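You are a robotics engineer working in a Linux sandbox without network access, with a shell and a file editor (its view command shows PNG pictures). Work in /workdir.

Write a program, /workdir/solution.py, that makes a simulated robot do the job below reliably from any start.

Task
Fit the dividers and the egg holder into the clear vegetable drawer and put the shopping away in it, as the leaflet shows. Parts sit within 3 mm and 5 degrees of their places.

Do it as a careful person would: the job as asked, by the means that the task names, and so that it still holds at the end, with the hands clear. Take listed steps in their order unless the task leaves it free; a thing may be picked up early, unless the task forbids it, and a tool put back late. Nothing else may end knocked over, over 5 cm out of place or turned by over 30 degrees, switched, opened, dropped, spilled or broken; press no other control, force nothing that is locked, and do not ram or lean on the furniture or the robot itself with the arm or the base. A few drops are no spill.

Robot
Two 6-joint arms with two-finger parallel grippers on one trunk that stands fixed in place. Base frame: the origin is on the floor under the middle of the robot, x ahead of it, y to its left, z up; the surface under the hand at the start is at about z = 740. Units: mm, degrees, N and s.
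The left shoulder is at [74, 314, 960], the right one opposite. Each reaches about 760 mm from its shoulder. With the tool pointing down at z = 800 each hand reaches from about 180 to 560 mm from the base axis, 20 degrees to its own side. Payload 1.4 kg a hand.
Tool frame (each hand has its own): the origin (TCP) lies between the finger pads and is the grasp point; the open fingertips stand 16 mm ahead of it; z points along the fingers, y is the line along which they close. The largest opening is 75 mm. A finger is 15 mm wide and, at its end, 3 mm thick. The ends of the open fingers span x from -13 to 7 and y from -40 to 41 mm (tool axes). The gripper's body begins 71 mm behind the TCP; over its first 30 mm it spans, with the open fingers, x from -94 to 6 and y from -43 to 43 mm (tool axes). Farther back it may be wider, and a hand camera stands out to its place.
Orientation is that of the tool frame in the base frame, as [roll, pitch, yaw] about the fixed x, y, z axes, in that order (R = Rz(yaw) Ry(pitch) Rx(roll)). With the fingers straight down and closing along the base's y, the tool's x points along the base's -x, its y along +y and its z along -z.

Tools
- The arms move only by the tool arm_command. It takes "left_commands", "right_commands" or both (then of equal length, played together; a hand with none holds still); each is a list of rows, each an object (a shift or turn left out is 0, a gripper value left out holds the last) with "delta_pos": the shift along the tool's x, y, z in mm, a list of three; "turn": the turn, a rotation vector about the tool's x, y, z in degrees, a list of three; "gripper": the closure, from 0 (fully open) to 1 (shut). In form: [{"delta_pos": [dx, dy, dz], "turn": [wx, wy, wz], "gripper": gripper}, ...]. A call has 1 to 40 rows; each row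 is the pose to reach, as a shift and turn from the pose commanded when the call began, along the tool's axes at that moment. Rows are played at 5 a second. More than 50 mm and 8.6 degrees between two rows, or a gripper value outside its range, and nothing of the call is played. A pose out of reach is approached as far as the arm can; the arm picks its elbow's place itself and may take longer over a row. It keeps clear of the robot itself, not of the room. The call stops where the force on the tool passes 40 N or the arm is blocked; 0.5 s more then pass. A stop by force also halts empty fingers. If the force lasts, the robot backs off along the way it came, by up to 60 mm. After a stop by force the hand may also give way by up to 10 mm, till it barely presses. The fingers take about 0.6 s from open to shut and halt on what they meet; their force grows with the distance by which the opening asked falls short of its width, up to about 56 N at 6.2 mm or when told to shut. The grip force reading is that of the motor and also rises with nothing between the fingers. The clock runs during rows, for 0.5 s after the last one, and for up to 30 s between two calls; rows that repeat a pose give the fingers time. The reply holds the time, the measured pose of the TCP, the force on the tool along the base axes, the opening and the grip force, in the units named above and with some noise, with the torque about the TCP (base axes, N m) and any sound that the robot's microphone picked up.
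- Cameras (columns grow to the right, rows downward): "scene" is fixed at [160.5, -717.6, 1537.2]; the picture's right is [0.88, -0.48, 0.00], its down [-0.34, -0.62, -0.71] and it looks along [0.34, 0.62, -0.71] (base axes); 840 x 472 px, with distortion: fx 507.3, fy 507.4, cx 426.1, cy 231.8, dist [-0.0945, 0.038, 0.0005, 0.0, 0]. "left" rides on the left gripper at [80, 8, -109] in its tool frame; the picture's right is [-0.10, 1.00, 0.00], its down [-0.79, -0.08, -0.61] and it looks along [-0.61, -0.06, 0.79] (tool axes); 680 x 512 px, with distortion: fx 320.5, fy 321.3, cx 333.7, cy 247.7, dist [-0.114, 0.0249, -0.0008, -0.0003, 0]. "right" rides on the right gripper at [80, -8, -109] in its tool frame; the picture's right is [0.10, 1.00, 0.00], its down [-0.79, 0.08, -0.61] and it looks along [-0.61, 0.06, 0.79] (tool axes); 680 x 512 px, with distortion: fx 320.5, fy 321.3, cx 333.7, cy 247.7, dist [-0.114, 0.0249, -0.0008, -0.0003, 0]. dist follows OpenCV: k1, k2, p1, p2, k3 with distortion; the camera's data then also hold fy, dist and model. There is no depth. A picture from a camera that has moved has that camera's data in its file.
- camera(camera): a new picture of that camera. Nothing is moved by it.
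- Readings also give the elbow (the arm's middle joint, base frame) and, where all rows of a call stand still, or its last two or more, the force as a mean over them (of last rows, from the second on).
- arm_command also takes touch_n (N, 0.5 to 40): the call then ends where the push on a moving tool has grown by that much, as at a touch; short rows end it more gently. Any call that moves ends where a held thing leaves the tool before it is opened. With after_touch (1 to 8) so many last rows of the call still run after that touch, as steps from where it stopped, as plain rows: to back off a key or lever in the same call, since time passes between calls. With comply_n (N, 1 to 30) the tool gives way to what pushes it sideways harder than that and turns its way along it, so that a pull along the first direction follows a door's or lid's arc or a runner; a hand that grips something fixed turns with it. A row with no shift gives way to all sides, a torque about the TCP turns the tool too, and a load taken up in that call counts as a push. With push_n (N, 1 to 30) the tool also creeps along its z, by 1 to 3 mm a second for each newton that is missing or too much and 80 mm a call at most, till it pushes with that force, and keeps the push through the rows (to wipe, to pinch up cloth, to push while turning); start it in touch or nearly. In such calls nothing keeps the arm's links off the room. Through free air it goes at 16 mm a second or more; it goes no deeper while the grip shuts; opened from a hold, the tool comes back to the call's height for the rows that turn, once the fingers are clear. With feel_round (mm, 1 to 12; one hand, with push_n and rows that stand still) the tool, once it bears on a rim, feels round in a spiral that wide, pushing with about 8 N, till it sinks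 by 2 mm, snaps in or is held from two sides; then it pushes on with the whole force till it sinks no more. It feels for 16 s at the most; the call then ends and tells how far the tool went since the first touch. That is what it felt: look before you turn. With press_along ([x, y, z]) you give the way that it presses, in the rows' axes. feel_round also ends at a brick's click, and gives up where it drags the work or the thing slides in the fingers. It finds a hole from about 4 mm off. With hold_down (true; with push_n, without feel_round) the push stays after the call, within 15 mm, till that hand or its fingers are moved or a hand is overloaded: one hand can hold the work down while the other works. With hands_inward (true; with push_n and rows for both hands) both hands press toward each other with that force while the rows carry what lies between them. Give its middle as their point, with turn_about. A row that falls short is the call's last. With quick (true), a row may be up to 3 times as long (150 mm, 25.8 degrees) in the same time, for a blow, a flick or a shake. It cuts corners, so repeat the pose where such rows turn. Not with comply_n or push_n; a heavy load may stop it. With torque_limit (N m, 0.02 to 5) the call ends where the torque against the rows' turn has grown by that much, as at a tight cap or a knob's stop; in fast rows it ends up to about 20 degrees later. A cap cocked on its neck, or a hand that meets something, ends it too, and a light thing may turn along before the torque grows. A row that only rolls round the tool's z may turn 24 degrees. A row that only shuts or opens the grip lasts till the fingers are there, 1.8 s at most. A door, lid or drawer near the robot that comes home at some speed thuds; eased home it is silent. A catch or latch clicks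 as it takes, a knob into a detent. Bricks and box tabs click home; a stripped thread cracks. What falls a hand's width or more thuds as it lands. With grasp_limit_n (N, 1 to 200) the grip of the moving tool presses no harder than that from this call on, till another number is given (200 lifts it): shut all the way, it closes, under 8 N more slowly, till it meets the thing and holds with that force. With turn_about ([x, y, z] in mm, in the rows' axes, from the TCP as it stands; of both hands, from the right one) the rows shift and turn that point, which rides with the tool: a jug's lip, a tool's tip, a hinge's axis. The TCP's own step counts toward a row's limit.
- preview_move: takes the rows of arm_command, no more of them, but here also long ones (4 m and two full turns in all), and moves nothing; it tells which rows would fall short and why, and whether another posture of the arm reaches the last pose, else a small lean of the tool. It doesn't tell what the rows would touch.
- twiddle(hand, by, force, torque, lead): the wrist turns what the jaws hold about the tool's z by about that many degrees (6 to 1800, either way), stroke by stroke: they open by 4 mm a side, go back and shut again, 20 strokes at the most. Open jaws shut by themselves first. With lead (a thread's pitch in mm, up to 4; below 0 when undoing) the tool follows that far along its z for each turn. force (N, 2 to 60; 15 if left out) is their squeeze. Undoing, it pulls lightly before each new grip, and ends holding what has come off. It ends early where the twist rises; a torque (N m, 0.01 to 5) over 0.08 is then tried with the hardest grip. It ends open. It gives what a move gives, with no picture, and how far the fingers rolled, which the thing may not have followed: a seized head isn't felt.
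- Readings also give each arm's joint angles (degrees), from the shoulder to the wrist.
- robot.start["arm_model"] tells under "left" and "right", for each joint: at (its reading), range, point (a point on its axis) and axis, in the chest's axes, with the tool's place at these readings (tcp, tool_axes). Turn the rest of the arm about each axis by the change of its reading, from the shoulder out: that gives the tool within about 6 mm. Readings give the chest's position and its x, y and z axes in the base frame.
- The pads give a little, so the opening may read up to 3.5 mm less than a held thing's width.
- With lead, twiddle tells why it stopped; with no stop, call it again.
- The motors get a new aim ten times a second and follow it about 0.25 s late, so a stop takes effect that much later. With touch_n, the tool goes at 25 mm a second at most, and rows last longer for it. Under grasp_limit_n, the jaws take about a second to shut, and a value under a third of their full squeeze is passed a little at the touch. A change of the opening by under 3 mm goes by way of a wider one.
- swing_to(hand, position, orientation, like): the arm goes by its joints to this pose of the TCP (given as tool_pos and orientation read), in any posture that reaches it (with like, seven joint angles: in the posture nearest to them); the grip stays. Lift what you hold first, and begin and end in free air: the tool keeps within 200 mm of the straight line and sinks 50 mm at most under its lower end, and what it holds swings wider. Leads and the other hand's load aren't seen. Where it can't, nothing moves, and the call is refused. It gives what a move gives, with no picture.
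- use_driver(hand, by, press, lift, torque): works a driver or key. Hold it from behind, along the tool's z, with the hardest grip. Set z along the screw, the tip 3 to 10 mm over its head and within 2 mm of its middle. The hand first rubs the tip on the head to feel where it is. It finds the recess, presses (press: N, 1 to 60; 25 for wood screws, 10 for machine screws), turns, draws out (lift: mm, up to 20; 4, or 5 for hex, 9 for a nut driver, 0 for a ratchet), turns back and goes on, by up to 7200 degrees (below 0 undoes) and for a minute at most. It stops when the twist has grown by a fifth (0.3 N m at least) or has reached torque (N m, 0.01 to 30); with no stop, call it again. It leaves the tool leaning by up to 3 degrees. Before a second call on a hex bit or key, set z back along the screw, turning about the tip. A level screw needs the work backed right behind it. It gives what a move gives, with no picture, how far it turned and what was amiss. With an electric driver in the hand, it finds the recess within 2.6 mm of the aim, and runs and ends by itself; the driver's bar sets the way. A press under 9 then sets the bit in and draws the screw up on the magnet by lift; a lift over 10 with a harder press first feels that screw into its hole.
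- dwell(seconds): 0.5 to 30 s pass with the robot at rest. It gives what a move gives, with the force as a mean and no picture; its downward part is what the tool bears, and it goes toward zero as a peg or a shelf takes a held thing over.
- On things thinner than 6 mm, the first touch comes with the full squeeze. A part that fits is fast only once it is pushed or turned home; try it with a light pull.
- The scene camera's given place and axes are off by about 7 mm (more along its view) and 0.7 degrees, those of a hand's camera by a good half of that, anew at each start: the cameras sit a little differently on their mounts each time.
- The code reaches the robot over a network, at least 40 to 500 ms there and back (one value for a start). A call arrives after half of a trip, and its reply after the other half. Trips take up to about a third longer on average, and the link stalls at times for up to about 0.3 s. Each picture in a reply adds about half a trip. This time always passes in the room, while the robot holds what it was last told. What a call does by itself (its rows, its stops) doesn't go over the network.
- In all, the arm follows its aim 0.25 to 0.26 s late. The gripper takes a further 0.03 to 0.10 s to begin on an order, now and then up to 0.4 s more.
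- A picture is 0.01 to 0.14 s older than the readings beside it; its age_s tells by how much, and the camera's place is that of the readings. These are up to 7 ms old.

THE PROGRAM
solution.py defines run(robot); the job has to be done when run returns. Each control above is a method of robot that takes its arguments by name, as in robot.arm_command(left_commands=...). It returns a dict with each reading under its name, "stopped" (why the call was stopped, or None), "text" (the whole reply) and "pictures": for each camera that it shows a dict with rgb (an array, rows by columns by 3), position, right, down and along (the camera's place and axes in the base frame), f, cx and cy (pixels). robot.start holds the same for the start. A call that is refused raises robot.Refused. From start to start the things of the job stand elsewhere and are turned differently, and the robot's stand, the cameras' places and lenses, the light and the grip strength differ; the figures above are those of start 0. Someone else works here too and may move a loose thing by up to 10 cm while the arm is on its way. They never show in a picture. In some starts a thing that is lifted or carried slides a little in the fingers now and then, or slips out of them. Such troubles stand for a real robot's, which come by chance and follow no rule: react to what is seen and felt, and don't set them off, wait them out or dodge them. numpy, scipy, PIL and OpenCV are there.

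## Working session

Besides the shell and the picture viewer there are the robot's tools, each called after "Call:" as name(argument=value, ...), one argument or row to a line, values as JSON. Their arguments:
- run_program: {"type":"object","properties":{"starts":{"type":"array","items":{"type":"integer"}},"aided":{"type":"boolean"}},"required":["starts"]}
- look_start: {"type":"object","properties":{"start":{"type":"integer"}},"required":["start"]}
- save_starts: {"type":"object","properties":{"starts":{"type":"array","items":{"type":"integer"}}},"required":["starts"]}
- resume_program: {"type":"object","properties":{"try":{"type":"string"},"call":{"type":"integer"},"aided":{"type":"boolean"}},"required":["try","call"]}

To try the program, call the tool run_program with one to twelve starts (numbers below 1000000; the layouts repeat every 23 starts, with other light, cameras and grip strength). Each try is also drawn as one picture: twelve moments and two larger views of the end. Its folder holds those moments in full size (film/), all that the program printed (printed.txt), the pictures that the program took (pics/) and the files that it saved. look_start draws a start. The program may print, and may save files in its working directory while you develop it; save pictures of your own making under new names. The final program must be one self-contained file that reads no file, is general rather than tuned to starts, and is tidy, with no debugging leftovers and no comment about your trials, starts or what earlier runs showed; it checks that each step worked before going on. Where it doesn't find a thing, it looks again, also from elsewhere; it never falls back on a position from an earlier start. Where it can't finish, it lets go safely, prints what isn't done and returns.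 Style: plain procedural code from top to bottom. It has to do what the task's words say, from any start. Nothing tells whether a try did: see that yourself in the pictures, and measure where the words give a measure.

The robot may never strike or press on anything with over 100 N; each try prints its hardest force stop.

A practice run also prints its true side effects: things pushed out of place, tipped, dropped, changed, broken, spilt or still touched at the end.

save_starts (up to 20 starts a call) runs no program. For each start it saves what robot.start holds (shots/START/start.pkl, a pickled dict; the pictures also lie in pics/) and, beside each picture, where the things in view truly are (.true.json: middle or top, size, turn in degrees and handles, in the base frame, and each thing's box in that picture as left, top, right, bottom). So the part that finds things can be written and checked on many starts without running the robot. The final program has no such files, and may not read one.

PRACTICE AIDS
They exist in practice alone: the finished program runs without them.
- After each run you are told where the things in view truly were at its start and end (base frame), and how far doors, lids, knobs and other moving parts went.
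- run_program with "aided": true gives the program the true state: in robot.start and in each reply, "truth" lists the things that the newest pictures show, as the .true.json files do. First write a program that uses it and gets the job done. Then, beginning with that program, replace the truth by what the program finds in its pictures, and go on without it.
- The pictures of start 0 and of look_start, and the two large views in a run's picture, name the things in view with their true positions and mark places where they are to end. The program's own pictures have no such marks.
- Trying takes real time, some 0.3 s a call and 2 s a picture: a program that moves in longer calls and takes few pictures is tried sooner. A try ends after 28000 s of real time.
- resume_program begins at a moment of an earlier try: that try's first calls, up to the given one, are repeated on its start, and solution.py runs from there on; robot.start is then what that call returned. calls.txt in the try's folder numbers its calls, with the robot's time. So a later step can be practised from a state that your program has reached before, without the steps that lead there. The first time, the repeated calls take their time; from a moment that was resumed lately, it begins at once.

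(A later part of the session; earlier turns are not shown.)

```bash
cd /workdir; cat dev/src/10_geometry.py dev/src/20_shapes.py
```

```text
"""Fits the dividers and the egg holder into the vegetable drawer and puts the shopping away.

One Kalman filter holds the pose of every thing and the errors of the arms' readings; it is fed
with the outlines that the cameras see. Grasps are searched for against a model of the room, and
every step is checked with a picture. Units: mm, degrees, N. Poses are 4 x 4 matrices.
"""
import cv2
import numpy as np
from scipy.spatial.transform import Rotation

# ---------------------------------------------------------------- poses

X, Y, Z = np.eye(3)


def shift(x=0.0, y=0.0, z=0.0):
    """Translation; arrays give a stack of poses."""
    x, y, z = np.broadcast_arrays(x, y, z)
    pose = np.tile(np.eye(4), x.shape + (1, 1))
    pose[..., :3, 3] = np.stack([x, y, z], -1)
    return pose


def spin(axis, degrees):
    """Rotation about an axis; an array of angles gives a stack of poses."""
    angle = np.radians(degrees)[..., None, None]
    k = cross_matrix(axis)
    pose = np.tile(np.eye(4), angle.shape[:-2] + (1, 1))
    pose[..., :3, :3] += np.sin(angle) * k + (1 - np.cos(angle)) * (k @ k)
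    return pose


def cross_matrix(v):
    return np.array([[0, -v[2], v[1]], [v[2], 0, -v[0]], [-v[1], v[0], 0]])


def inverse(pose):
    return np.linalg.inv(pose)


def carry(pose, points):
    """Points (n x 3) moved by a pose, or by each pose of a stack."""
    return points @ np.swapaxes(pose[..., :3, :3], -1, -2) + pose[..., None, :3, 3]


def moved(pose, offset):
    """The pose shifted along the axes of the frame that it is given in."""
    offset = np.asarray(offset, float)
    return shift(offset[..., 0], offset[..., 1], offset[..., 2]) @ pose


def from_six(six):
    """Pose from a shift and a rotation vector."""
    pose = shift(*six[:3])
    pose[:3, :3] = Rotation.from_rotvec(six[3:], degrees=True).as_matrix()
    return pose


def to_six(pose):
    turn = Rotation.from_matrix(pose[..., :3, :3]).as_rotvec(degrees=True)
    return np.concatenate([pose[..., :3, 3], turn], -1)


def adjoint(pose):
    """Maps a small shift and turn along the pose's own axes to a twist about the base origin."""
    axes = pose[:3, :3]
    turn = np.radians(axes)
    return np.block([[axes, cross_matrix(pose[:3, 3]) @ turn], [np.zeros((3, 3)), turn]])


def norm(v):
    return np.linalg.norm(v, axis=-1)


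def unit(v):
    return v / (norm(v)[..., None] + 1e-12)


def heading(pose):
    return np.degrees(np.arctan2(pose[..., 1, 0], pose[..., 0, 0]))


def slant(pose):
    """Angle between the pose's z axis and the vertical."""
    return np.degrees(np.arccos(np.clip(pose[..., 2, 2], -1, 1)))


def grid(*axes):
    """Every combination of the values, as one flat array for each axis."""
    return [a.ravel().astype(float) for a in np.meshgrid(*axes, indexing='ij')]


def span(low, high, step):
    return np.linspace(low, high, int(np.ceil(abs(high - low) / step)) + 1)


# ---------------------------------------------------------------- the arms

SIDE = {'left': 1, 'right': -1}
OTHER = {'left': 'right', 'right': 'left'}
JOINT_LOW = np.array([-148, -88, 2, -88, 2, -118.0])
JOINT_HIGH = np.array([173, 118, 175, 88, 178, 118.0])
SHOULDER = {hand: np.array([60.0, 300 * side, 960]) for hand, side in SIDE.items()}
UPPER_ARM, FOREARM = 264.0, np.hypot(245, 60)
ELBOW_BEND = np.degrees(np.arctan2(60, 245))
DOWN = spin(Y, 180.0)
FLANGE = shift(-44, 0, -166.3) @ DOWN
FULL_OPEN = 75.0


def pointing(azimuth, tilt, roll=0.0):
    """Tool pointing down, rolled about itself, then tilted toward the azimuth."""
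    return spin(Z, azimuth) @ spin(-Y, tilt) @ spin(Z, roll) @ DOWN


def arm_links(hand, q):
    """The frames of the six joints and of the tool, and each joint's axis in its own frame."""
    side = SIDE[hand]
    axes = [-side * Z, Y, Y, Y, side * X, side * Z]
    offsets = [SHOULDER[hand], (20, 0, 0), (0, 0, UPPER_ARM), (245, 0, 60), (0, 0, -74), (0, 0, 0)]
    angles = q - np.array([0, 0, 90, 90, 90, 0])
    links = [np.eye(4)]
    for k in range(6):
        links.append(links[-1] @ shift(*offsets[k]) @ spin(axes[k], angles[..., k]))
    return links[1:] + [links[-1] @ FLANGE], axes


def forward(hand, q):
    return arm_links(hand, q)[0][-1]


def backward(hand, tool):
    """Joint angles, elbow up, for a tool pose or a stack of them; NaN where the arm is too short."""
    side = SIDE[hand]
    wrist = tool @ inverse(FLANGE)
    arm = wrist[..., :3, 3] - SHOULDER[hand]
    swing = np.degrees(np.arctan2(arm[..., 1], arm[..., 0]))
    turn = spin(Z, -swing) @ wrist
    pitch = np.arctan2(turn[..., 0, 2], turn[..., 2, 2])
    sideways = -np.arcsin(np.clip(turn[..., 1, 2], -1, 1))
    roll = np.arctan2(turn[..., 1, 0], turn[..., 1, 1])
    out = np.hypot(arm[..., 0], arm[..., 1]) - 20 + 74 * np.sin(pitch)
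    up = arm[..., 2] + 74 * np.cos(pitch)
    cosine = (out ** 2 + up ** 2 - UPPER_ARM ** 2 - FOREARM ** 2) / (2 * UPPER_ARM * FOREARM)
    bend = np.arccos(np.where(abs(cosine) < 1, cosine, np.nan))
    lift = np.arctan2(out, up) - np.arctan2(FOREARM * np.sin(bend), UPPER_ARM + FOREARM * np.cos(bend))
    lift, elbow, pitch = np.degrees(lift), np.degrees(bend) + ELBOW_BEND, np.degrees(pitch)
    return np.stack([-side * swing, lift, elbow, pitch - lift - elbow + 180,
                     90 + side * np.degrees(sideways), side * np.degrees(roll)], -1)


def joint_room(q):
    """Degrees left to the nearest joint limit or to the stretched elbow; negative out of reach."""
    room = np.minimum(q - JOINT_LOW, JOINT_HIGH - q).min(-1)
    return np.nan_to_num(np.minimum(room, (q[..., 2] - ELBOW_BEND - 6) / 2), nan=-99)


def gravity_torque(hand, q, load):
    """Rough torque (N m) that the arm's own weight and a load (kg) put on each joint."""
    links, axes = arm_links(hand, q)
    at = [link[..., :3, 3] for link in links]
    masses = [(1, 1.2, (at[1] + at[2]) / 2), (2, 1.0, (at[2] + at[3]) / 2), (3, 0.45, (at[3] + at[4]) / 2),
              (4, 0.4, at[4]), (5, 0.6, at[4] - 70 * links[5][..., :3, 2]), (5, load, at[6])]
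    torque = []
    for k in range(6):
        lever = sum(mass * (centre - at[k]) for link, mass, centre in masses if link >= k)
        torque.append((np.cross(lever, -9.81e-3 * Z) * (links[k][..., :3, :3] @ axes[k])).sum(-1))
    return np.stack(torque, -1)


# ---------------------------------------------------------------- what the things look like
# A thing's frame lies in the middle of its underside, x along its length and z up.
# The drawer's x points away from its handle.

TABLE_Z = 740.0

# Ranges of log brightness, red against blue, and green, each relative to the table's wood.
COLOURS = {
    'clear': [(-0.3, 1.0), (-0.75, -0.3), (-0.08, 0.08)],
    'green': [(-0.4, 1.2), (-0.8, -0.25), (0.13, 0.45)],
    'white': [(0.3, 1.6), (-0.75, -0.4), (-0.08, 0.06)],
    'paper': [(0.4, 1.7), (-0.7, -0.3), (-0.05, 0.08)],
    'shell': [(-0.3, 0.9), (-0.12, 0.3), (-0.05, 0.07)],
    'lit shell': [(0.3, 0.9), (-0.12, 0.25), (-0.05, 0.07)],
    'orange': [(-0.6, 0.9), (0.55, 2.8), (0.0, 0.9)],
    'cream': [(0.0, 1.6), (-0.55, -0.12), (-0.02, 0.2)],
    'pale': [(0.55, 1.6), (-0.55, -0.2), (0.0, 0.1)],
    'leaf': [(0.2, 1.4), (-0.35, 0.1), (0.11, 0.3)],
    'pulp': [(-0.2, 0.85), (-0.45, -0.15), (-0.04, 0.06)],
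    'blue': [(-0.5, 0.8), (-2.0, -0.9), (-0.15, 0.12)],
    'bottle': [(-0.4, 1.5), (-2.0, -0.35), (-0.15, 0.12)],
    'label': [(-0.4, 0.9), (-0.45, 0.2), (-0.7, -0.12)],
    'wrapper': [(-0.4, 1.6), (-0.55, 0.2), (-0.7, 0.2)],
    'dark': [(-2.0, -0.15), (-0.8, -0.1), (-0.12, 0.06)],
}
COLOUR = {name: k for k, name in enumerate(COLOURS)}
COLOUR_RANGE = np.array(list(COLOURS.values()), np.float32)
COLOUR_SOFT = np.array([0.2, 0.08, 0.035], np.float32)


def edge_rows(points, first, second, colour, one_sided=False, radius=0.0):
    """Edge samples: the point, the normals of the two faces that meet there, the colour, whether
    the edge counts only while its first face is turned to the camera, and how it is rounded."""
    points, first, second = (a.reshape(-1, 3) for a in np.broadcast_arrays(points, first, second))
    return np.c_[points - radius * (first + second), first, second,
                 np.tile([COLOUR[colour], one_sided, radius], (len(points), 1))]


def box_edges(half, centre, colour, radii=(0, 0, 0), keep=lambda first, second: True, one_sided=False):
    """Edges of a box. radii: of its lower, upright and upper edges; keep chooses by the faces' normals."""
    half, faces, rows = np.array(half, float), [Y, -Y, X, -X, Z, -Z], []
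    for k, first in enumerate(faces):
        for second in faces[k // 2 * 2 + 2:]:
            if keep(first, second):
                along = np.cross(first, second) * half
                count = int(np.ceil(norm(along) / 1.7))
                steps = (np.arange(count)[:, None] + 0.5) / count * 2 - 1
                points = centre + (first + second) * half + steps * along
                rows.append(edge_rows(points, first, second, colour, one_sided, radii[int(second[2]) + 1]))
    return np.vstack(rows)


def skin_edges(rings, colour):
    """Edges of a mesh given as a stack of rings that run anticlockwise about the stack's way."""
    beside = np.roll(rings, -1, 1)
    face = unit(np.cross(beside[1:] - rings[:-1], rings[1:] - beside[:-1]))
    return np.vstack([edge_rows((rings[1:] + rings[:-1]) / 2, np.roll(face, 1, 1), face, colour),
                      edge_rows((rings + beside)[1:-1] / 2, face[:-1], face[1:], colour)])


def lathe(profile, count=28, squareness=2.0):
    """Rings about z from a profile of (radius, z), with long stretches divided."""
    profile = np.array(profile, float)
    parts = [np.linspace(a, b, int(abs(b[1] - a[1]) / 5) + 1, endpoint=False)
             for a, b in zip(profile, profile[1:])]
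    radius, z = np.vstack(parts + [profile[-1]]).T
    angle = np.arange(count) * 2 * np.pi / count
    ring = np.c_[np.cos(angle), np.sin(angle)]
    ring /= (abs(ring) ** squareness).sum(1, keepdims=True) ** (1 / squareness)
    return np.dstack([radius[:, None, None] * ring, np.tile(z[:, None], count)])


def oval(radius, half_height, squareness, taper=0.0):
    """Profile of a superellipse that stands on z = 0 and narrows upward by taper."""
    angle = np.linspace(-np.pi / 2, np.pi / 2, 19)
    out, up = np.cos(angle), np.sin(angle)
    scale = (abs(out) ** squareness + abs(up) ** squareness) ** (-1 / squareness)
    return np.c_[radius * out * scale * (1 - taper * up * scale), half_height * (1 + up * scale)]


def tray_edges(half_length, half_width, top, sheet, holes, hole_radius, colour):
    """A sheet with round holes that stands on a leg along each long side."""
    rows = [box_edges((half_length, half_width, sheet / 2), (0, 0, top - sheet / 2), colour,
                      keep=lambda first, second: second[2] > 0 or first[1] == 0),
            box_edges((half_length, half_width, top / 2), (0, 0, top / 2), colour,
                      keep=lambda first, second: second[2] <= 0 and first[1] != 0, one_sided=True)]
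    ring = spin(Z, np.arange(0, 360, 12.0))[:, :3, 0]
    for x, y in holes:
        rows.append(edge_rows((x, y, top) + hole_radius * ring, Z, -ring, colour))
        rows.append(edge_rows((x, y, top - sheet) + hole_radius * ring, -Z, -ring, colour))
    return np.vstack(rows)


def solid(half, centre, corner=0.0, rounding=0.0):
    """A box with rounded corners (seen from above) and rounded top and bottom edges."""
    return [*centre, *half, corner, rounding]


def solid_distance(solids, points):
    """Signed distance from points, given relative to each solid's middle."""
    corner, rounding = solids[..., 6], solids[..., 7]
    beyond = abs(points) - solids[..., 3:6]

    def rounded(a, b, radius):
        a, b = a + radius, b + radius
        return np.hypot(np.maximum(a, 0), np.maximum(b, 0)) + np.minimum(np.maximum(a, b), 0) - radius

    return rounded(rounded(beyond[..., 0], beyond[..., 1], corner), beyond[..., 2], rounding)


def kind_of(edges, solids, spots, period=0):
    """period: the turn about z after which it looks the same (0: it is round).
    spots: points on it with the colour that they show, the first one on its z axis."""
    edges = np.vstack(edges)
    return dict(edges=edges, solids=np.array(solids, float), period=period, size=norm(edges[:, :2]).max(),
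                spots=np.array([(*point, COLOUR[colour]) for point, colour in spots], float))


def divider_kind(length, ribs=()):
    solids = [solid((length / 2, 2, 35), (0, 0, 35))] + [solid((5.6, 3, 30), (x, 5 * side, 30)) for x, side in ribs]
    spots = [((x * length, 0, 55), 'green') for x in (0, -0.4, -0.2, 0.2, 0.4)]
    return kind_of([box_edges((length / 2 - 0.4, 1.9, 34.8), (0, 0, 35), 'green')], solids, spots, 360 if ribs else 180)


def drawer_kind():
    handle = ((5.6, 79.4, 8.6), (-126, 0, 73.8))
    edges = [box_edges((119.7, 190, 42.2), (0, 0, 42.2), 'clear', (2.2, 5.4, 0)), box_edges(*handle, 'white', (0.5, 0.5, 0.5))]
    solids = [solid(*handle), solid((120, 190, 1.5), (0, 0, 1.5))]
    for side in (1, -1):
        solids += [solid((1.5, 190, 42.5), (118.5 * side, 0, 42.5)), solid((120, 1.5, 42.5), (0, 188.5 * side, 42.5)),
                   solid((5.6, 3, 33.5), (LONG_SLOT, 184 * side, 33.5)),
                   solid((3, 5.6, 33.5), (-114, CROSS_SLOT * side, 33.5))]
    solids.append(solid((3, 5.6, 33.5), (114, SHORT_SLOT, 33.5)))
    spots = [((x, y, 20), 'clear') for x, y in zip(*grid([0, -100, 100], [0, -165, 165]))]
    return kind_of(edges, solids, spots, 360)


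def holder_kind():
    tab = ((19.5, 1.7, 14), (0, 0, 35.3))
    edges = [tray_edges(71.2, 53, 21.5, 0.8, HOLDER_HOLES, 18, 'white'),
             box_edges(*tab, 'white', keep=lambda first, second: second[2] >= 0)]
    spots = [((x, y, 22), 'white') for x, y in zip(*grid([0, -64, -30, 30, 64], [0]))]
    spots += [((x, y, 22), 'white') for x, y in zip(*grid([-23, 23], [-45, 45]))]
    return kind_of(edges, [solid((71, 53, 11), (0, 0, 11)), solid(*tab)], spots, 180)


def carton_kind():
    spots = [((x, y, 22), 'pulp') for x, y in [(0, 0), *zip(*grid([-90, -33, 33, 90], [-54, 0, 54]))]]
    return kind_of([tray_edges(98.1, 62, 21.2, 1.3, CARTON_HOLES, 18.1, 'pulp')], [solid((98, 62, 11), (0, 0, 11))], spots, 180)


def leaflet_kind():
    """A board that leans back from its lower edge, which is the frame's y axis."""
    tipped = spin(Y, 30.0)
    edges = box_edges((1, 210, 150), (1, 0, 155), 'paper')
    edges = edges[edges[:, 2] < 160]
    edges[:, :9] = (edges[:, :9].reshape(-1, 3) @ tipped[:3, :3].T).reshape(-1, 9)
    steps = [solid((12, 210, 13), tipped[:3, 2] * up + 8 * X) for up in span(13, 340, 28)]
    spots = [(tipped[:3, 2] * up + y * Y, 'paper') for y, up in zip(*grid([0, -203, 203], [6, 90]))]
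    return kind_of([edges], [solid((95, 210, 2), (95, 0, 2))] + steps, spots, 360)


def round_kind(profile, colour, solids, spots):
    return kind_of([skin_edges(lathe(profile), colour)], solids, spots)


def lying(rings, height):
    """Rings about z laid along x at a height."""
    return rings[..., [2, 0, 1]] + height * Z


LONG_SLOT, SHORT_SLOT, CROSS_SLOT = 42.0, -51.0, 62.5
HOLDER_HOLES = list(zip(*grid([-47, 0, 47], [-27, 27])))
CARTON_HOLES = list(zip(*grid([-66, 0, 66], [-33, 33])))
BOTTLE = [(0, 0), (14, 0), (19.2, 3), (19.2, 47.6), (13, 63.5), (13, 69)]
CAP = [(13, 68), (13, 72.3), (0, 72.3)]
RADISH = [(0, -89.2), (12.3, -86.3), (18.3, -74.8), (23.7, -50), (25.8, -19), (26.2, 14), (25.1, 48), (22.5, 69),
          (17.9, 80.6), (7.6, 84.4), (6.6, 89.2), (0, 89.2)]
CAKE = [(0, -61.9), (11.9, -61.4), (19, -57.4), (24.2, -48), (25, -30), (25, 30), (24.2, 48), (19, 57.4), (11.9, 61.4), (0, 61.9)]
RACK_FLOOR = 4.5
RACK_PLACES = {'long divider': (0, 0), 'short divider': (0, 42), 'cross divider 1': (135, 42), 'cross divider 2': (-135, 42)}

KINDS = {
    'drawer': drawer_kind(),
    'long divider': divider_kind(370, [(CROSS_SLOT, 1), (-CROSS_SLOT, 1), (SHORT_SLOT, -1)]),
    'short divider': divider_kind(69),
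    'cross divider': divider_kind(153),
    'egg holder': holder_kind(),
    'carton': carton_kind(),
    'leaflet': leaflet_kind(),
    'egg': round_kind(oval(21.1, 26.4, 2.13, 0.165) + (0, 1.6), 'shell', [solid((21.5, 21.5, 27), (0, 0, 27), 21.5, 21.5)],
                      [((0, 0, 36), 'lit shell'), ((0, 0, 46), 'lit shell')]),
    'mandarin': round_kind(oval(25.7, 18.5, 3.3, 0.03) + (0, 2.1), 'orange', [solid((26.3, 26.3, 20), (0, 0, 20), 26.3, 14)],
                           [((x, y, 25), 'orange') for x, y in [(0, 0), *zip(*grid([-12, 12], [-12, 12]))]]),
    'bottle': kind_of([skin_edges(lathe(BOTTLE), 'bottle'), skin_edges(lathe(CAP), 'blue')],
                      [solid((19.5, 19.5, 26), (0, 0, 26), 19.5, 2), solid((14, 14, 10), (0, 0, 62), 14, 1)],
                      [((0, 0, 72), 'blue'), ((0, 0, 55), 'bottle'), ((0, 0, 30), 'bottle')]),
    'rice cake': kind_of([skin_edges(lying(lathe(CAKE, 28, 3.2) * (1, 0.68, 1), 18.6), 'cream')],
                         [solid((62, 25, 18), (0, 0, 18), 18, 12)],
                         [((0, 0, 26), 'wrapper')] + [((x, y, 26), 'pale') for x, y in zip(*grid([-44, 44], [-8, 8]))]
                         + [((x, y, 34), 'label') for x, y in zip(*grid([-6, 6], [-12, 12]))], 180),
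    'radish': kind_of([skin_edges(lying(lathe(RADISH), 24.8), 'cream')], [solid((90, 26, 25), (0, 0, 25), 25, 25)],
                      [((x, 0, 30), 'pale') for x in (0, -70, -35, 30)] + [((72, 0, 30), 'leaf')], 360),
}


def rack_kind():
    """The rack is known by the dividers that stand in it; its frame lies under the long one."""
    edges, spots = [], []
    for name, (x, y) in RACK_PLACES.items():
        kind = KINDS[name.rstrip(' 12')]
        edges.append(kind['edges'][kind['edges'][:, 2] > 25] + np.r_[x, y, RACK_FLOOR, np.zeros(9)])
        spots += [(spot[:3] + (x, y, RACK_FLOOR), 'green') for spot in kind['spots']]
    return kind_of(edges, [solid((220, 35, 10), (0, 21, 10))], spots, 360)


KINDS['rack'] = rack_kind()

# A finger, by tool z: where its far edge is (tool x) and how thick it is.
FINGER = np.array([(-66, -98, 23), (-54, -98, 23), (-50, -80, 22), (-42, -62, 19), (-30, -43, 14.5), (-20, -36.5, 10.3),
                   (-10, -30.2, 6.3), (0, -23.9, 4.45), (8, -18.2, 3.1), (16, -10.9, 1.5)], float)
FINGER_NEAR = 6.5
PAD = 1.3


def finger_corners(z):
    """The corners of a shut finger's cross-sections."""
    far, thick = (np.interp(z, FINGER[:, 0], FINGER[:, k]) for k in (1, 2))
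    near, inner, outer = FINGER_NEAR + 0 * z, PAD + 0 * z, PAD + thick
    return np.array([(near, inner, z), (near, outer, z), (far, outer, z), (far, inner, z)]).transpose(2, 0, 1)


def fingers_kind():
    """The open fingers, whose outline tells where a hand's camera sits."""
    rings = finger_corners(span(-30, 16, 2)) + FULL_OPEN / 2 * Y
    one = np.vstack([skin_edges(rings, 'dark')[:4 * (len(rings) - 1)], edge_rows(rings[-1, :2].mean(0), X, Z, 'dark')])
    return kind_of([one, one * np.r_[np.tile([1, -1, 1], 3), 1, 1, 1]], np.zeros((0, 8)), [])


KINDS['fingers'] = fingers_kind()


def finger_points():
    points = []
    for corners in finger_corners(np.r_[16, 12, 6, 0, -7, -14, -22, -32, -42, -54]):
        step = 6 if corners[0, 2] > -20 else 12
        for x in span(corners[0, 0], corners[2, 0], step):
            points += [(x, y, corners[0, 2]) for y in corners[:2, 1]]
    return np.array(points)


def body_balls():
    """The gripper's rail, motor and camera, as balls (tool x, y, z and radius)."""
    parts = [(*grid(span(-86, -5, 17), span(-32, 32, 17), [-79]), 14), (*grid([-44], [0], [-105, -125, -145, -165]), 32),
             (*grid(span(-10, 70, 12), [0], [-123]), 9), (*grid([88], [-8, 8], [-121]), 18)]
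    return np.vstack([np.stack(np.broadcast_arrays(*part), -1) for part in parts])


FINGER_POINTS, BODY_BALLS = finger_points(), body_balls()


def hand_balls(opening):
    """The whole hand at an opening, as balls in the tool frame."""
    finger = np.c_[FINGER_POINTS + opening / 2 * Y, np.zeros(len(FINGER_POINTS))]
    return np.vstack([finger, finger * (1, -1, 1, 1), BODY_BALLS])


def arm_balls(hand, q):
    """The arm's links as balls in the base frame; q may be a stack."""
    at = [link[..., :3, 3] for link in arm_links(hand, q)[0]]
    balls = []
    for start, end, radius, count in [(at[0] - 70 * Z, at[1], 50, 2), (at[1], at[2], 45, 7), (at[2], at[3], 48, 7),
                                      (at[3], at[4], 42, 3)]:
        for share in np.linspace(0, 1, count):
            centre = start + share * (end - start)
            balls.append(np.concatenate([centre, np.full(centre.shape[:-1] + (1,), radius)], -1))
    return np.stack(balls, -2)
```

```bash
cd /workdir; cat dev/src/30_filter.py dev/src/40_vision.py
```

```text
# ---------------------------------------------------------------- the filter
# Its state is the error of each arm's readings and a small shift and turn of each thing. A thing
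# hangs on a parent (nothing, a hand or another thing); the cameras are things without a shape.

FILTER = {}
THINGS = {}
ARMS = {}

# An arm's errors: joint offsets, sag per N m, a part that changes with the posture, and a shift.
OFFSET, SAG, PLAY, SLIDE = slice(0, 6), slice(6, 12), slice(12, 18), slice(18, 21)
PLAY_SD = np.array([0.08, 0.1, 0.1, 0.15, 0.15, 0.15])
ARM_SD = np.r_[1.2, 1.2, 1.2, 3, 3, 3, 0.01, 0.1, 0.1, 0.4, 0.4, 0.1, PLAY_SD, 8, 8, 8]
PLAY_REACH = 25.0


def add_state(sd):
    """Adds independent values to the state; returns where they are."""
    count = len(FILTER['mean'])
    FILTER['mean'] = np.r_[FILTER['mean'], np.zeros(len(sd))]
    FILTER['cov'] = np.pad(FILTER['cov'], (0, len(sd)))
    where = slice(count, count + len(sd))
    FILTER['cov'][where, where] = np.diag(np.square(sd))
    return where


def set_thing(name, parent, pose, sd):
    """Says anew where a thing is relative to its parent, and how surely (along its own axes)."""
    if name not in THINGS:
        THINGS[name] = dict(kind=KINDS.get(name.rstrip(' 123456')), slot=add_state(np.zeros(6)))
    thing = THINGS[name]
    thing.update(parent=parent, base=pose)
    FILTER['mean'][thing['slot']] = 0
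    FILTER['cov'][thing['slot']] = 0
    FILTER['cov'][:, thing['slot']] = 0
    loosen(name, sd)


def loosen(name, sd):
    """The thing may have moved by about so much."""
    slot = THINGS[name]['slot']
    FILTER['cov'][slot, slot] += np.diag(np.square(sd, dtype=float))


def reading_error(hand, q):
    """How far the joints stand from their readings, the sagging torque, and the arm's shift."""
    errors = FILTER['mean'][ARMS[hand]['slot']]
    torque = gravity_torque(hand, q, ARMS[hand]['load'])
    kept = np.exp(-norm(q - ARMS[hand]['filtered_at']) / PLAY_REACH)[..., None]
    return errors[OFFSET] + errors[SAG] * torque + errors[PLAY] * kept, torque, errors[SLIDE]


def true_tool(hand, q):
    error, _, slide = reading_error(hand, q)
    return moved(forward(hand, q + error), slide)


def joints_for(hand, tool):
    """Joint readings at which the tool truly has this pose (or these poses)."""
    true = backward(hand, moved(tool, -FILTER['mean'][ARMS[hand]['slot']][SLIDE]))
    return true - reading_error(hand, true - FILTER['mean'][ARMS[hand]['slot']][OFFSET])[0]


def advance_arm(hand, q):
    """Brings the filter to a new posture of the arm; what was known of the old one fades."""
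    arm = ARMS[hand]
    kept = np.exp(-norm(q - arm['filtered_at']) / PLAY_REACH)
    play = np.arange(arm['slot'].start, arm['slot'].stop)[PLAY]
    FILTER['mean'][play] *= kept
    FILTER['cov'][play] *= kept
    FILTER['cov'][:, play] *= kept
    FILTER['cov'][play, play] += (1 - kept ** 2) * PLAY_SD ** 2
    arm['filtered_at'] = arm['joints'] = q


def locate(name, known=None):
    """The pose of a hand or thing in the base frame, and its twist for each value of the state."""
    known = {} if known is None else known
    if name in known:
        return known[name]
    pose, twist = np.eye(4), np.zeros((6, len(FILTER['mean'])))
    if name in ARMS:
        q = ARMS[name]['joints']
        error, torque, slide = reading_error(name, q)
        links, axes = arm_links(name, q + error)
        joints = np.stack([adjoint(moved(link, slide))[:, 3:] @ axis for link, axis in zip(links, axes)], 1)
        twist[:, ARMS[name]['slot']] = np.c_[joints, joints * torque, joints, np.eye(6, 3)]
        pose = moved(links[-1], slide)
    elif name is not None:
        thing = THINGS[name]
        pose, twist = locate(thing['parent'], known)
        pose, twist = pose @ thing['base'] @ from_six(FILTER['mean'][thing['slot']]), twist.copy()
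        twist[:, thing['slot']] += adjoint(pose)
    known[name] = pose, twist
    return known[name]


def where(name):
    return locate(name)[0]


def doubt(name, other):
    """Standard deviation of a thing's pose relative to another one, along its own axes."""
    pose, twist = locate(name)
    relative = np.linalg.solve(adjoint(pose), twist - locate(other)[1])
    return np.sqrt(np.diag(relative @ FILTER['cov'] @ relative.T).clip(0))


def hang_on(name, parent):
    """From now on the thing moves with another parent; what is known of its place is kept."""
    (pose, twist), (parent_pose, parent_twist) = locate(name), locate(parent)
    thing = THINGS[name]
    change = np.eye(len(FILTER['mean']))
    change[thing['slot']] = np.linalg.solve(adjoint(pose), twist - parent_twist)
    FILTER['cov'] = change @ FILTER['cov'] @ change.T
    FILTER['mean'][thing['slot']] = 0
    thing.update(parent=parent, base=inverse(parent_pose) @ pose)


def read_pose(reply, hand):
    pose = shift(*reply[hand + '_tool_pos'])
    pose[:3, :3] = Rotation.from_euler('xyz', reply[hand + '_orientation'], degrees=True).as_matrix()
    return pose


def picture_pose(picture):
    u, _, v = np.linalg.svd(np.array([picture['right'], picture['down'], picture['along']]).T)
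    pose = shift(*picture['position'])
    pose[:3, :3] = u @ v
    return pose


def start_filter(start):
    THINGS.clear()
    FILTER.update(mean=np.zeros(0), cov=np.zeros((0, 0)))
    set_thing('scene camera', None, picture_pose(start['pictures']['scene']), [5, 5, 9, 0.5, 0.5, 0.5])
    for hand in SIDE:
        tool = read_pose(start, hand)
        q = backward(hand, tool)
        ARMS[hand] = dict(slot=add_state(ARM_SD), joints=q, filtered_at=q, load=0.0, aim=tool, holds=None,
                          opening=start[hand + '_grip_width'])
        set_thing(hand + ' camera', hand, inverse(tool) @ picture_pose(start['pictures'][hand]), [3, 3, 5.5, 0.3, 0.3, 0.3])
        set_thing(hand + ' fingers', hand, np.eye(4), np.zeros(6))
        THINGS[hand + ' fingers']['kind'] = KINDS['fingers']


# ---------------------------------------------------------------- seeing

RANDOM = np.random.default_rng(0)


def project(view, points):
    """Pixels of points given in the camera's frame; those that it can't see land far outside."""
    lens = view['picture']
    k1, k2, p1, p2, k3 = lens['dist']
    depth = np.maximum(points[..., 2], 1e-3)
    x, y = points[..., 0] / depth, points[..., 1] / depth
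    seen = (x * x + y * y < 3.5) & (depth > 15)
    x, y = np.where(seen, x, -2.5), np.where(seen, y, -2.5)
    r = x * x + y * y
    bulge = 1 + r * (k1 + r * (k2 + r * k3))
    column = lens['f'] * (x * bulge + 2 * p1 * x * y + p2 * (r + 2 * x * x)) + lens['cx']
    row = lens['fy'] * (y * bulge + p1 * (r + 2 * y * y) + 2 * p2 * x * y) + lens['cy']
    return np.where(seen[..., None], np.stack([column, row], -1), -999.0)


def pixel(image, at):
    """Nearest pixels; outside the picture, those of its border."""
    height, width = image.shape[:2]
    return image[np.clip(at[..., 1] + 0.5, 0, height - 1).astype(int), np.clip(at[..., 0] + 0.5, 0, width - 1).astype(int)]


def colour_match(colours, which):
    ranges = COLOUR_RANGE[np.asarray(which, int)]
    excess = np.maximum(np.maximum(ranges[..., 0] - colours, colours - ranges[..., 1]), 0) / COLOUR_SOFT
    return np.exp(-0.5 * (excess ** 2).sum(-1))


def mask_robot(view):
    """Marks the border of the picture and the pixels that the robot may cover."""
    mask = np.zeros(view['colour'].shape[:2], np.uint8)
    cv2.rectangle(mask, (0, 0), (mask.shape[1] - 1, mask.shape[0] - 1), 1, 5)
    to_camera = inverse(where(view['camera']))
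    for hand, arm in ARMS.items():
        balls = hand_balls(arm['opening'])
        points = carry(to_camera @ where(hand), balls[:, :3])
        for finger in np.split(points[:2 * len(FINGER_POINTS)], 2):
            for low, high in ((-15, 17), (-33, -13), (-60, -31)):
                at = project(view, finger[(FINGER_POINTS[:, 2] > low) & (FINGER_POINTS[:, 2] < high)])
                if (at > -999).all():
                    hull = cv2.convexHull(at.round().astype(np.int32))
                    cv2.fillConvexPoly(mask, hull, 1)
                    cv2.polylines(mask, [hull], True, 1, int(2 + 5 * view['picture']['f'] / norm(finger[0])))
        links = arm_balls(hand, arm['joints'] + reading_error(hand, arm['joints'])[0])
        points = np.vstack([points[-len(BODY_BALLS):], carry(to_camera, links[:, :3])])
        for at, point, radius in zip(project(view, points), points, np.r_[BODY_BALLS[:, 3], links[:, 3]]):
            if at[0] > -999 and point[2] > 2 * radius:
                cv2.circle(mask, tuple(at.astype(int).tolist()), int((radius + 4) * view['picture']['f'] / point[2]), 1, -1)
    view['masked'] = mask > 0


def make_view(camera, picture):
    """Prepares a picture: its colours relative to the table's wood, and what the robot hides."""
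    if camera in ARMS:
        tool = picture_pose(picture) @ inverse(THINGS[camera + ' camera']['base'])
        q = backward(camera, tool)
        ARMS[camera]['joints'] = q if np.isfinite(q).all() else ARMS[camera]['joints']
    rgb = cv2.GaussianBlur(picture['rgb'].astype(np.float32), (0, 0), 0.8) + 6
    red, green, blue = np.moveaxis(np.log(rgb), -1, 0)
    colour = np.dstack([(red + green + blue) / 3, red - blue, green - (red + blue) / 2])
    view = dict(camera=camera + ' camera', picture=picture, colour=colour,
                arms={hand: (arm['joints'], arm['opening']) for hand, arm in ARMS.items()})
    return_to(view)
    mask_robot(view)
    table = np.stack(grid(span(240, 820, 8), span(-720, 650, 8), [TABLE_Z]), -1)
    at = project(view, carry(inverse(where(view['camera'])), table))
    at = at[~pixel(view['masked'], at)]
    sample = pixel(colour, at)
    at = at[(abs(sample[:, 1] - 0.65) < 0.3) & (abs(sample[:, 2] - 0.03) < 0.09)]
    lens = THINGS[view['camera']]
    if len(at) > 30:
        lens['wood'] = np.median(pixel(colour, at), 0), np.median(pixel(rgb, at), 0)
    wood_colour, wood_rgb = lens.get('wood', (np.float32([4.1, 0.6, 0.03]), np.float32([80, 62, 45])))
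    view.update(colour=colour - wood_colour, light=rgb / wood_rgb)
    return view


def return_to(view):
    """Sets the filter's arms to where they were in the picture."""
    for hand, (q, opening) in view['arms'].items():
        advance_arm(hand, q)
        ARMS[hand]['opening'] = opening


def outline(view, kind, poses):
    """Outline samples of a kind at a stack of poses in the camera's frame.

    Returns for each sample: its pose's number, its edge, the outward way in the thing's frame,
    the pixel, the outward way in the picture, and pixels per mm."""
    edges = kind['edges']
    eyes = inverse(poses)[:, :3, 3]
    first = eyes @ edges[:, 3:6].T - (edges[:, :3] * edges[:, 3:6]).sum(1)
    second = eyes @ edges[:, 6:9].T - (edges[:, :3] * edges[:, 6:9]).sum(1)
    which, k = np.nonzero((first * second < 0) & ((first > 0) | (edges[:, 10] == 0)))
    edges = edges[k]
    outward = unit(edges[:, 3:6] * abs(second[which, k, None]) + edges[:, 6:9] * abs(first[which, k, None]))
    edges[:, :3] += edges[:, 11:12] * outward
    axes = poses[which, :3, :3]
    point = np.einsum('nij,nj->ni', axes, edges[:, :3]) + poses[which, :3, 3]
    way = np.einsum('nij,nj->ni', axes, outward)
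    at = project(view, point)
    tangent = unit(project(view, point + 0.2 * unit(np.cross(point, way))) - at)
    normal = np.c_[tangent[:, 1], -tangent[:, 0]]
    scale = ((project(view, point + 0.2 * way) - at) * normal).sum(1) / 0.2
    return which, edges, outward, at, normal, scale


def room_solids(names, known=None):
    """The solids of these things: for each the pose of its middle in the base frame, and its row."""
    poses, rows = [np.zeros((0, 4, 4))], [np.zeros((0, 8))]
    for name in names:
        solids = THINGS[name]['kind']['solids']
        poses.append(locate(name, known)[0] @ shift(*solids[:, :3].T))
        rows.append(solids)
    return np.concatenate(poses), np.concatenate(rows)


def hidden(points, eye, solids):
    """Which of the points have a solid between them and the eye."""
    poses, rows = solids
    to_solid = inverse(poses)
    start = carry(to_solid, points)
    way = carry(to_solid, eye[None]) - start + 1e-9
    ends = np.stack([(sign * (rows[:, None, 3:6] + 0.5) - start) / way for sign in (-1, 1)])
    enter, leave = np.maximum(ends.min(0).max(-1), 1.5 / norm(way)), np.minimum(ends.max(0).min(-1), 1)
    s, k = np.nonzero(enter < leave)
    share = enter[s, k] + (leave - enter)[s, k] * np.array([[0.25], [0.5], [0.75]])
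    inside = solid_distance(rows[s], start[s, k] + share[..., None] * way[s, k]).min(0) < 0.5
    return np.isin(np.arange(len(points)), k[inside])


def edge_candidates(view, at, normal, colours, reach, masked):
    """The likeliest edges along each sample's normal: their offsets (pixels) and weights."""
    steps = np.arange(-reach - 3, reach + 4)
    line = at[:, None] + steps[:, None] * normal[:, None]
    profile = 0
    for aside in (-1.5, 0, 1.5):
        spots = (line + aside * normal[:, None, ::-1] * (1, -1)).astype(np.float32)
        profile = profile + cv2.remap(view['light'], spots[..., 0], spots[..., 1], cv2.INTER_LINEAR,
                                      borderMode=cv2.BORDER_REPLICATE) / 3
    slope = norm(profile[:, 4:-2] - profile[:, 2:-4])
    before, middle, after = slope[:, :-2], slope[:, 1:-1], slope[:, 2:]
    offset = steps[4:-4] + np.clip((before - after) / (2 * (before - 2 * middle + after) - 1e-9), -0.5, 0.5)
    match = colour_match(pixel(view['colour'], line), colours[:, None])
    inner, outer = np.maximum(match[:, 1:-7], match[:, 2:-6]), match[:, 7:-1]
    contrast = middle / norm(profile[:, 4:-4])
    weight = contrast ** 2 / (contrast ** 2 + 0.04 ** 2) * inner * (1 - 0.4 * outer)
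    weight *= (middle > before) & (middle >= after) & ~(masked & pixel(view['masked'], line[:, 4:-4]))
    best = np.argsort(-weight, 1)[:, :4]
    return np.take_along_axis(offset, best, 1), np.take_along_axis(weight, best, 1)


def fit_outline(view, kind, camera, pose, solids, mean, cov):
    """Fits a kind's outline to a picture, given a prior on the shift and turn from its pose.

    Returns None where too little of it is in sight."""
    start = pose @ from_six(mean)
    _, edges, outward, at, normal, scale = outline(view, kind, (inverse(camera) @ start)[None])
    masked = kind is not KINDS['fingers']
    keep = np.flatnonzero(~pixel(view['masked'], at) if masked else at[:, 0] > 0)
    cells = np.c_[at[keep] // 5, normal[keep] > 0]
    keep = keep[np.unique(cells, axis=0, return_index=True)[1]]
    keep = keep[~hidden(carry(start, edges[keep, :3]), camera[:3, 3], solids)]
    if len(keep) < 8:
        return None
    edges, outward, at, normal, scale = (a[keep] for a in (edges, outward, at, normal, scale))
    rate = scale[:, None] * np.c_[outward, np.radians(np.cross(edges[:, :3], outward))]
    spread = np.percentile(np.sqrt(((rate @ cov) * rate).sum(1).clip(0)), 90)
    offset, weight = edge_candidates(view, at, normal, edges[:, 9], int(np.clip(2.5 * spread + 5, 6, 60)), masked)
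    noise = np.hypot(0.5, 0.2 * scale)
    values, vectors = np.linalg.eigh(cov)
    root = vectors * np.sqrt(values.clip(0))
    white = rate @ root

    def closeness(guess, blur):
        miss = (offset - (guess @ white.T)[..., None]) / np.hypot(noise, blur)[:, None]
        return weight * np.exp(-0.5 * miss ** 2)

    def merit(guess, blur):
        return np.log(closeness(guess, blur).max(-1) + 0.2).sum(-1) - (guess ** 2).sum(-1)

    guesses, width = np.zeros((1, 6)), 1.3
    while spread * width > 1.5:
        drawn = guesses[RANDOM.integers(len(guesses), size=400)] + RANDOM.normal(size=(400, 6)) * width
        drawn, width = np.vstack([guesses, drawn]), width / 2
        guesses = drawn[np.argsort(-merit(drawn, spread * width * 0.7))[:12]]
    for blur in (1.5, 1.0, 0.7, 0.5, 0.3, 0, 0):
        close = closeness(guesses, blur)
        share = close / (close.sum(-1, keepdims=True) + 0.08) / (noise ** 2 + blur ** 2)[:, None] / 3
        normal_matrix = np.einsum('gn,ni,nj->gij', share.sum(-1), white, white) + np.eye(6)
        guesses = np.linalg.solve(normal_matrix, ((share * offset).sum(-1) @ white)[..., None])[..., 0]
    best = np.argmax(merit(guesses, 0))
    information = rate.T @ (share[best].sum(-1)[:, None] * rate)
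    return dict(count=len(keep), support=closeness(guesses[best], 1.0).max(-1).mean(), surprise=norm(guesses[best]),
                change=root @ guesses[best], information=information,
                pull=rate.T @ (share[best] * offset).sum(-1) + information @ mean,
                DEBUG=(edges, outward, at, normal, scale, offset, close[best], rate))


def shaped_things():
    return [name for name, thing in THINGS.items() if thing['kind'] and thing['kind'] is not KINDS['fingers']
            and not thing.get('lost')]


def track(view):
    """Updates the filter from a picture. Returns the fit of each thing that should be in sight."""
    return_to(view)
    hand = THINGS[view['camera']]['parent']
    names = sorted((name for name in shaped_things() if name != 'rack'), key=lambda name: -THINGS[name]['kind']['size'])
    if hand and ARMS[hand]['opening'] > FULL_OPEN - 0.6:
        names.insert(0, hand + ' fingers')
    prior_mean, prior_cov = FILTER['mean'].copy(), FILTER['cov'].copy()
    for _ in range(3):
        mask_robot(view)
        known, fits = {}, {}
        camera, camera_twist = locate(view['camera'], known)
        mean, cov = prior_mean.copy(), prior_cov.copy()
        for name in names:
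            pose, twist = locate(name, known)
            kind = THINGS[name]['kind']
            relative = np.linalg.solve(adjoint(pose), twist - camera_twist)
            expected, shared = relative @ (mean - FILTER['mean']), cov @ relative.T
            others = [other for other in shaped_things() if other != name and kind is not KINDS['fingers']]
            fit = fit_outline(view, kind, camera, pose, room_solids(others, known), expected, relative @ shared)
            if fit is None:
                continue
            fits[name] = fit
            fit['good'] = fit['support'] > 0.4 and fit['surprise'] < 6
            if fit['good']:
                floor = np.diag(np.square([0.25] * 3 + [np.degrees(0.25 / kind['size'])] * 3))
                soften = inverse(np.eye(6) + fit['information'] @ floor)
                information, pull = soften @ fit['information'], soften @ fit['pull']
                gain = shared @ inverse(np.eye(6) + information @ relative @ shared)
                mean = mean + gain @ (pull - information @ expected)
                cov = cov - gain @ information @ shared.T
        FILTER.update(mean=mean, cov=(cov + cov.T) / 2)
        view['pose'] = where(view['camera'])
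        if norm(to_six(inverse(camera) @ view['pose']) * (1, 1, 1, 4, 4, 4)) < 4:
            break
    return fits


def edge_maps(view):
    """How much each pixel looks like an edge, for eight ways of its normal."""
    if 'edge maps' not in view:
        light = cv2.GaussianBlur(view['light'], (0, 0), 1.0)
        across, down = (cv2.Sobel(light, -1, *way) / 4 / norm(light)[..., None] for way in ((1, 0), (0, 1)))
        slopes = np.array([np.minimum(norm(across * np.cos(a) + down * np.sin(a)), 0.1) for a in np.arange(8) * np.pi / 8])
        ridges = np.maximum(slopes - np.roll(slopes, 4, 0), 0).astype(np.float32) * 10
        view['edge maps'] = np.dstack([cv2.GaussianBlur(cv2.dilate(ridge, np.ones((3, 3))), (0, 0), 1.5) for ridge in ridges])
    return view['edge maps']


def colour_score(view, kind, poses):
    """For poses in the camera's frame: the summed match of the spots in sight, and their number."""
    at = project(view, carry(poses, kind['spots'][:, :3]))
    seen = ~pixel(view['masked'], at)
    return (colour_match(pixel(view['colour'], at), kind['spots'][:, 3]) * seen).sum(1), seen.sum(1)


def outline_score(view, kind, poses):
    """The same for the outline."""
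    total, count = np.zeros(len(poses)), np.zeros(len(poses))
    sparse = dict(edges=kind['edges'][np.random.default_rng(0).permutation(len(kind['edges']))[:450]])
    for start in range(0, len(poses), 500):
        which, edges, _, at, normal, _ = outline(view, sparse, poses[start:start + 500])
        seen = ~pixel(view['masked'], at)
        which, edges, at, normal = which[seen] + start, edges[seen], at[seen], normal[seen]
        way = np.round(np.arctan2(normal[:, 1], normal[:, 0]) * 8 / np.pi).astype(int) % 8
        score = pixel(edge_maps(view), at)[np.arange(len(at)), way]
        score *= colour_match(pixel(view['colour'], at - 4 * normal), edges[:, 9])
        total += np.bincount(which, score, len(poses))
        count += np.bincount(which, minlength=len(poses))
    return total, count


def pooled(scorer, views, kind, poses, slack):
    """A score's mean over all that the pictures show of each pose; slack favours what is well seen."""
    sums = np.zeros((2, len(poses)))
    for view in views:
        to_camera = inverse(view['pose'])
        middles = carry(to_camera, poses[:, :3, 3])
        margin = kind['size'] * view['picture']['f'] / norm(middles)[:, None]
        at = project(view, middles)
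        near = ((at > -margin) & (at < view['masked'].shape[::-1] + margin)).all(1)
        near &= norm(middles) < 1.9 * view['picture']['f'] + kind['size'] + 3000 * (view['camera'] == 'scene camera')
        if near.any():
            sums[:, near] += scorer(view, kind, to_camera @ poses[near])
    return sums[0] / (sums[1] + slack)


def on_table(x, y, yaw=0.0):
    return shift(x, y, TABLE_Z) @ spin(Z, yaw)


def propose(views, kind, places, yaws, wanted):
    """The likeliest poses of a kind, well apart from each other, among these places and turns."""
    middle = dict(spots=kind['spots'][:1], size=0)
    places = places[pooled(colour_score, views, middle, places, 0.3) > 0.25]
    poses = (places[:, None] @ spin(Z, yaws)).reshape(-1, 4, 4)
    if len(poses) == 0:
        return []
    colour = pooled(colour_score, views, kind, poses, 0.3 * len(kind['spots']))
    best = np.argsort(-colour)[:1500]
    best = best[colour[best] >= 0.4 * colour.max()]
    poses, score = poses[best], pooled(outline_score, views, kind, poses[best], 25) * colour[best]
    chosen = []
    while len(chosen) < wanted and score.max() > 0.02:
        chosen.append(poses[np.argmax(score)])
        score[norm(poses[:, :3, 3] - chosen[-1][:3, 3]) < 20] = 0
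    return chosen


def confirm(views, kind, pose, solids):
    """How well the pictures bear out a kind at about this pose, from 0 to 1."""
    cov = np.diag(np.square([3, 3, 1.5, 0.4, 0.4, 3 if kind['period'] else 0.01]))
    fits = [(view, fit_outline(view, kind, view['pose'], pose, solids, np.zeros(6), cov)) for view in views]
    fits = [(view, fit) for view, fit in fits if fit]
    if not fits:
        return 0.0
    support = sum(fit['support'] * fit['count'] for _, fit in fits) / (sum(fit['count'] for _, fit in fits) + 10)
    return support * np.sqrt(pooled(colour_score, [view for view, _ in fits], kind, pose[None], 0.1)[0])


def distance_to(solids, points):
    """Distance from each point to the nearest solid."""
    poses, rows = solids
    return solid_distance(rows[:, None], carry(inverse(poses), points)).min(0, initial=999)


def free_places(leave_out=()):
    """Places all over the table on which no known thing stands."""
    places = on_table(*grid(span(230, 830, 5), span(-740, 660, 5)))
    solids = room_solids([name for name in shaped_things() if name not in leave_out])
    return places[distance_to(solids, places[:, :3, 3] + 8 * Z) > 12]


def find(names, views, places, yaws=None):
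    """Looks for things of one kind at these places; returns the names of those that it found."""
    kind = KINDS[names[0].rstrip(' 123456')]
    yaws = np.arange(0, kind['period'] or 1, 8.0) if yaws is None else yaws
    solids = room_solids([name for name in shaped_things() if name not in names])
    core = kind['solids'][:1, :3] + Z
    scored = [(confirm(views, kind, pose, solids), pose) for pose in propose(views, kind, places, yaws, len(names) + 4)]
    found = []
    DEBUG(names[0], ' '.join('%.2f(%d,%d,%d)' % (score, *pose[:2, 3], heading(pose)) for score, pose in scored))
    for score, pose in sorted(scored, key=lambda pair: -pair[0]):
        if score > 0.3 and len(found) < len(names) and distance_to(room_solids(found), carry(pose, core))[0] > 12:
            found.append(names[len(found)])
            set_thing(found[-1], None, pose, [5, 5, 0.3, 0, 0, 4 if kind['period'] else 0])
    return found
```

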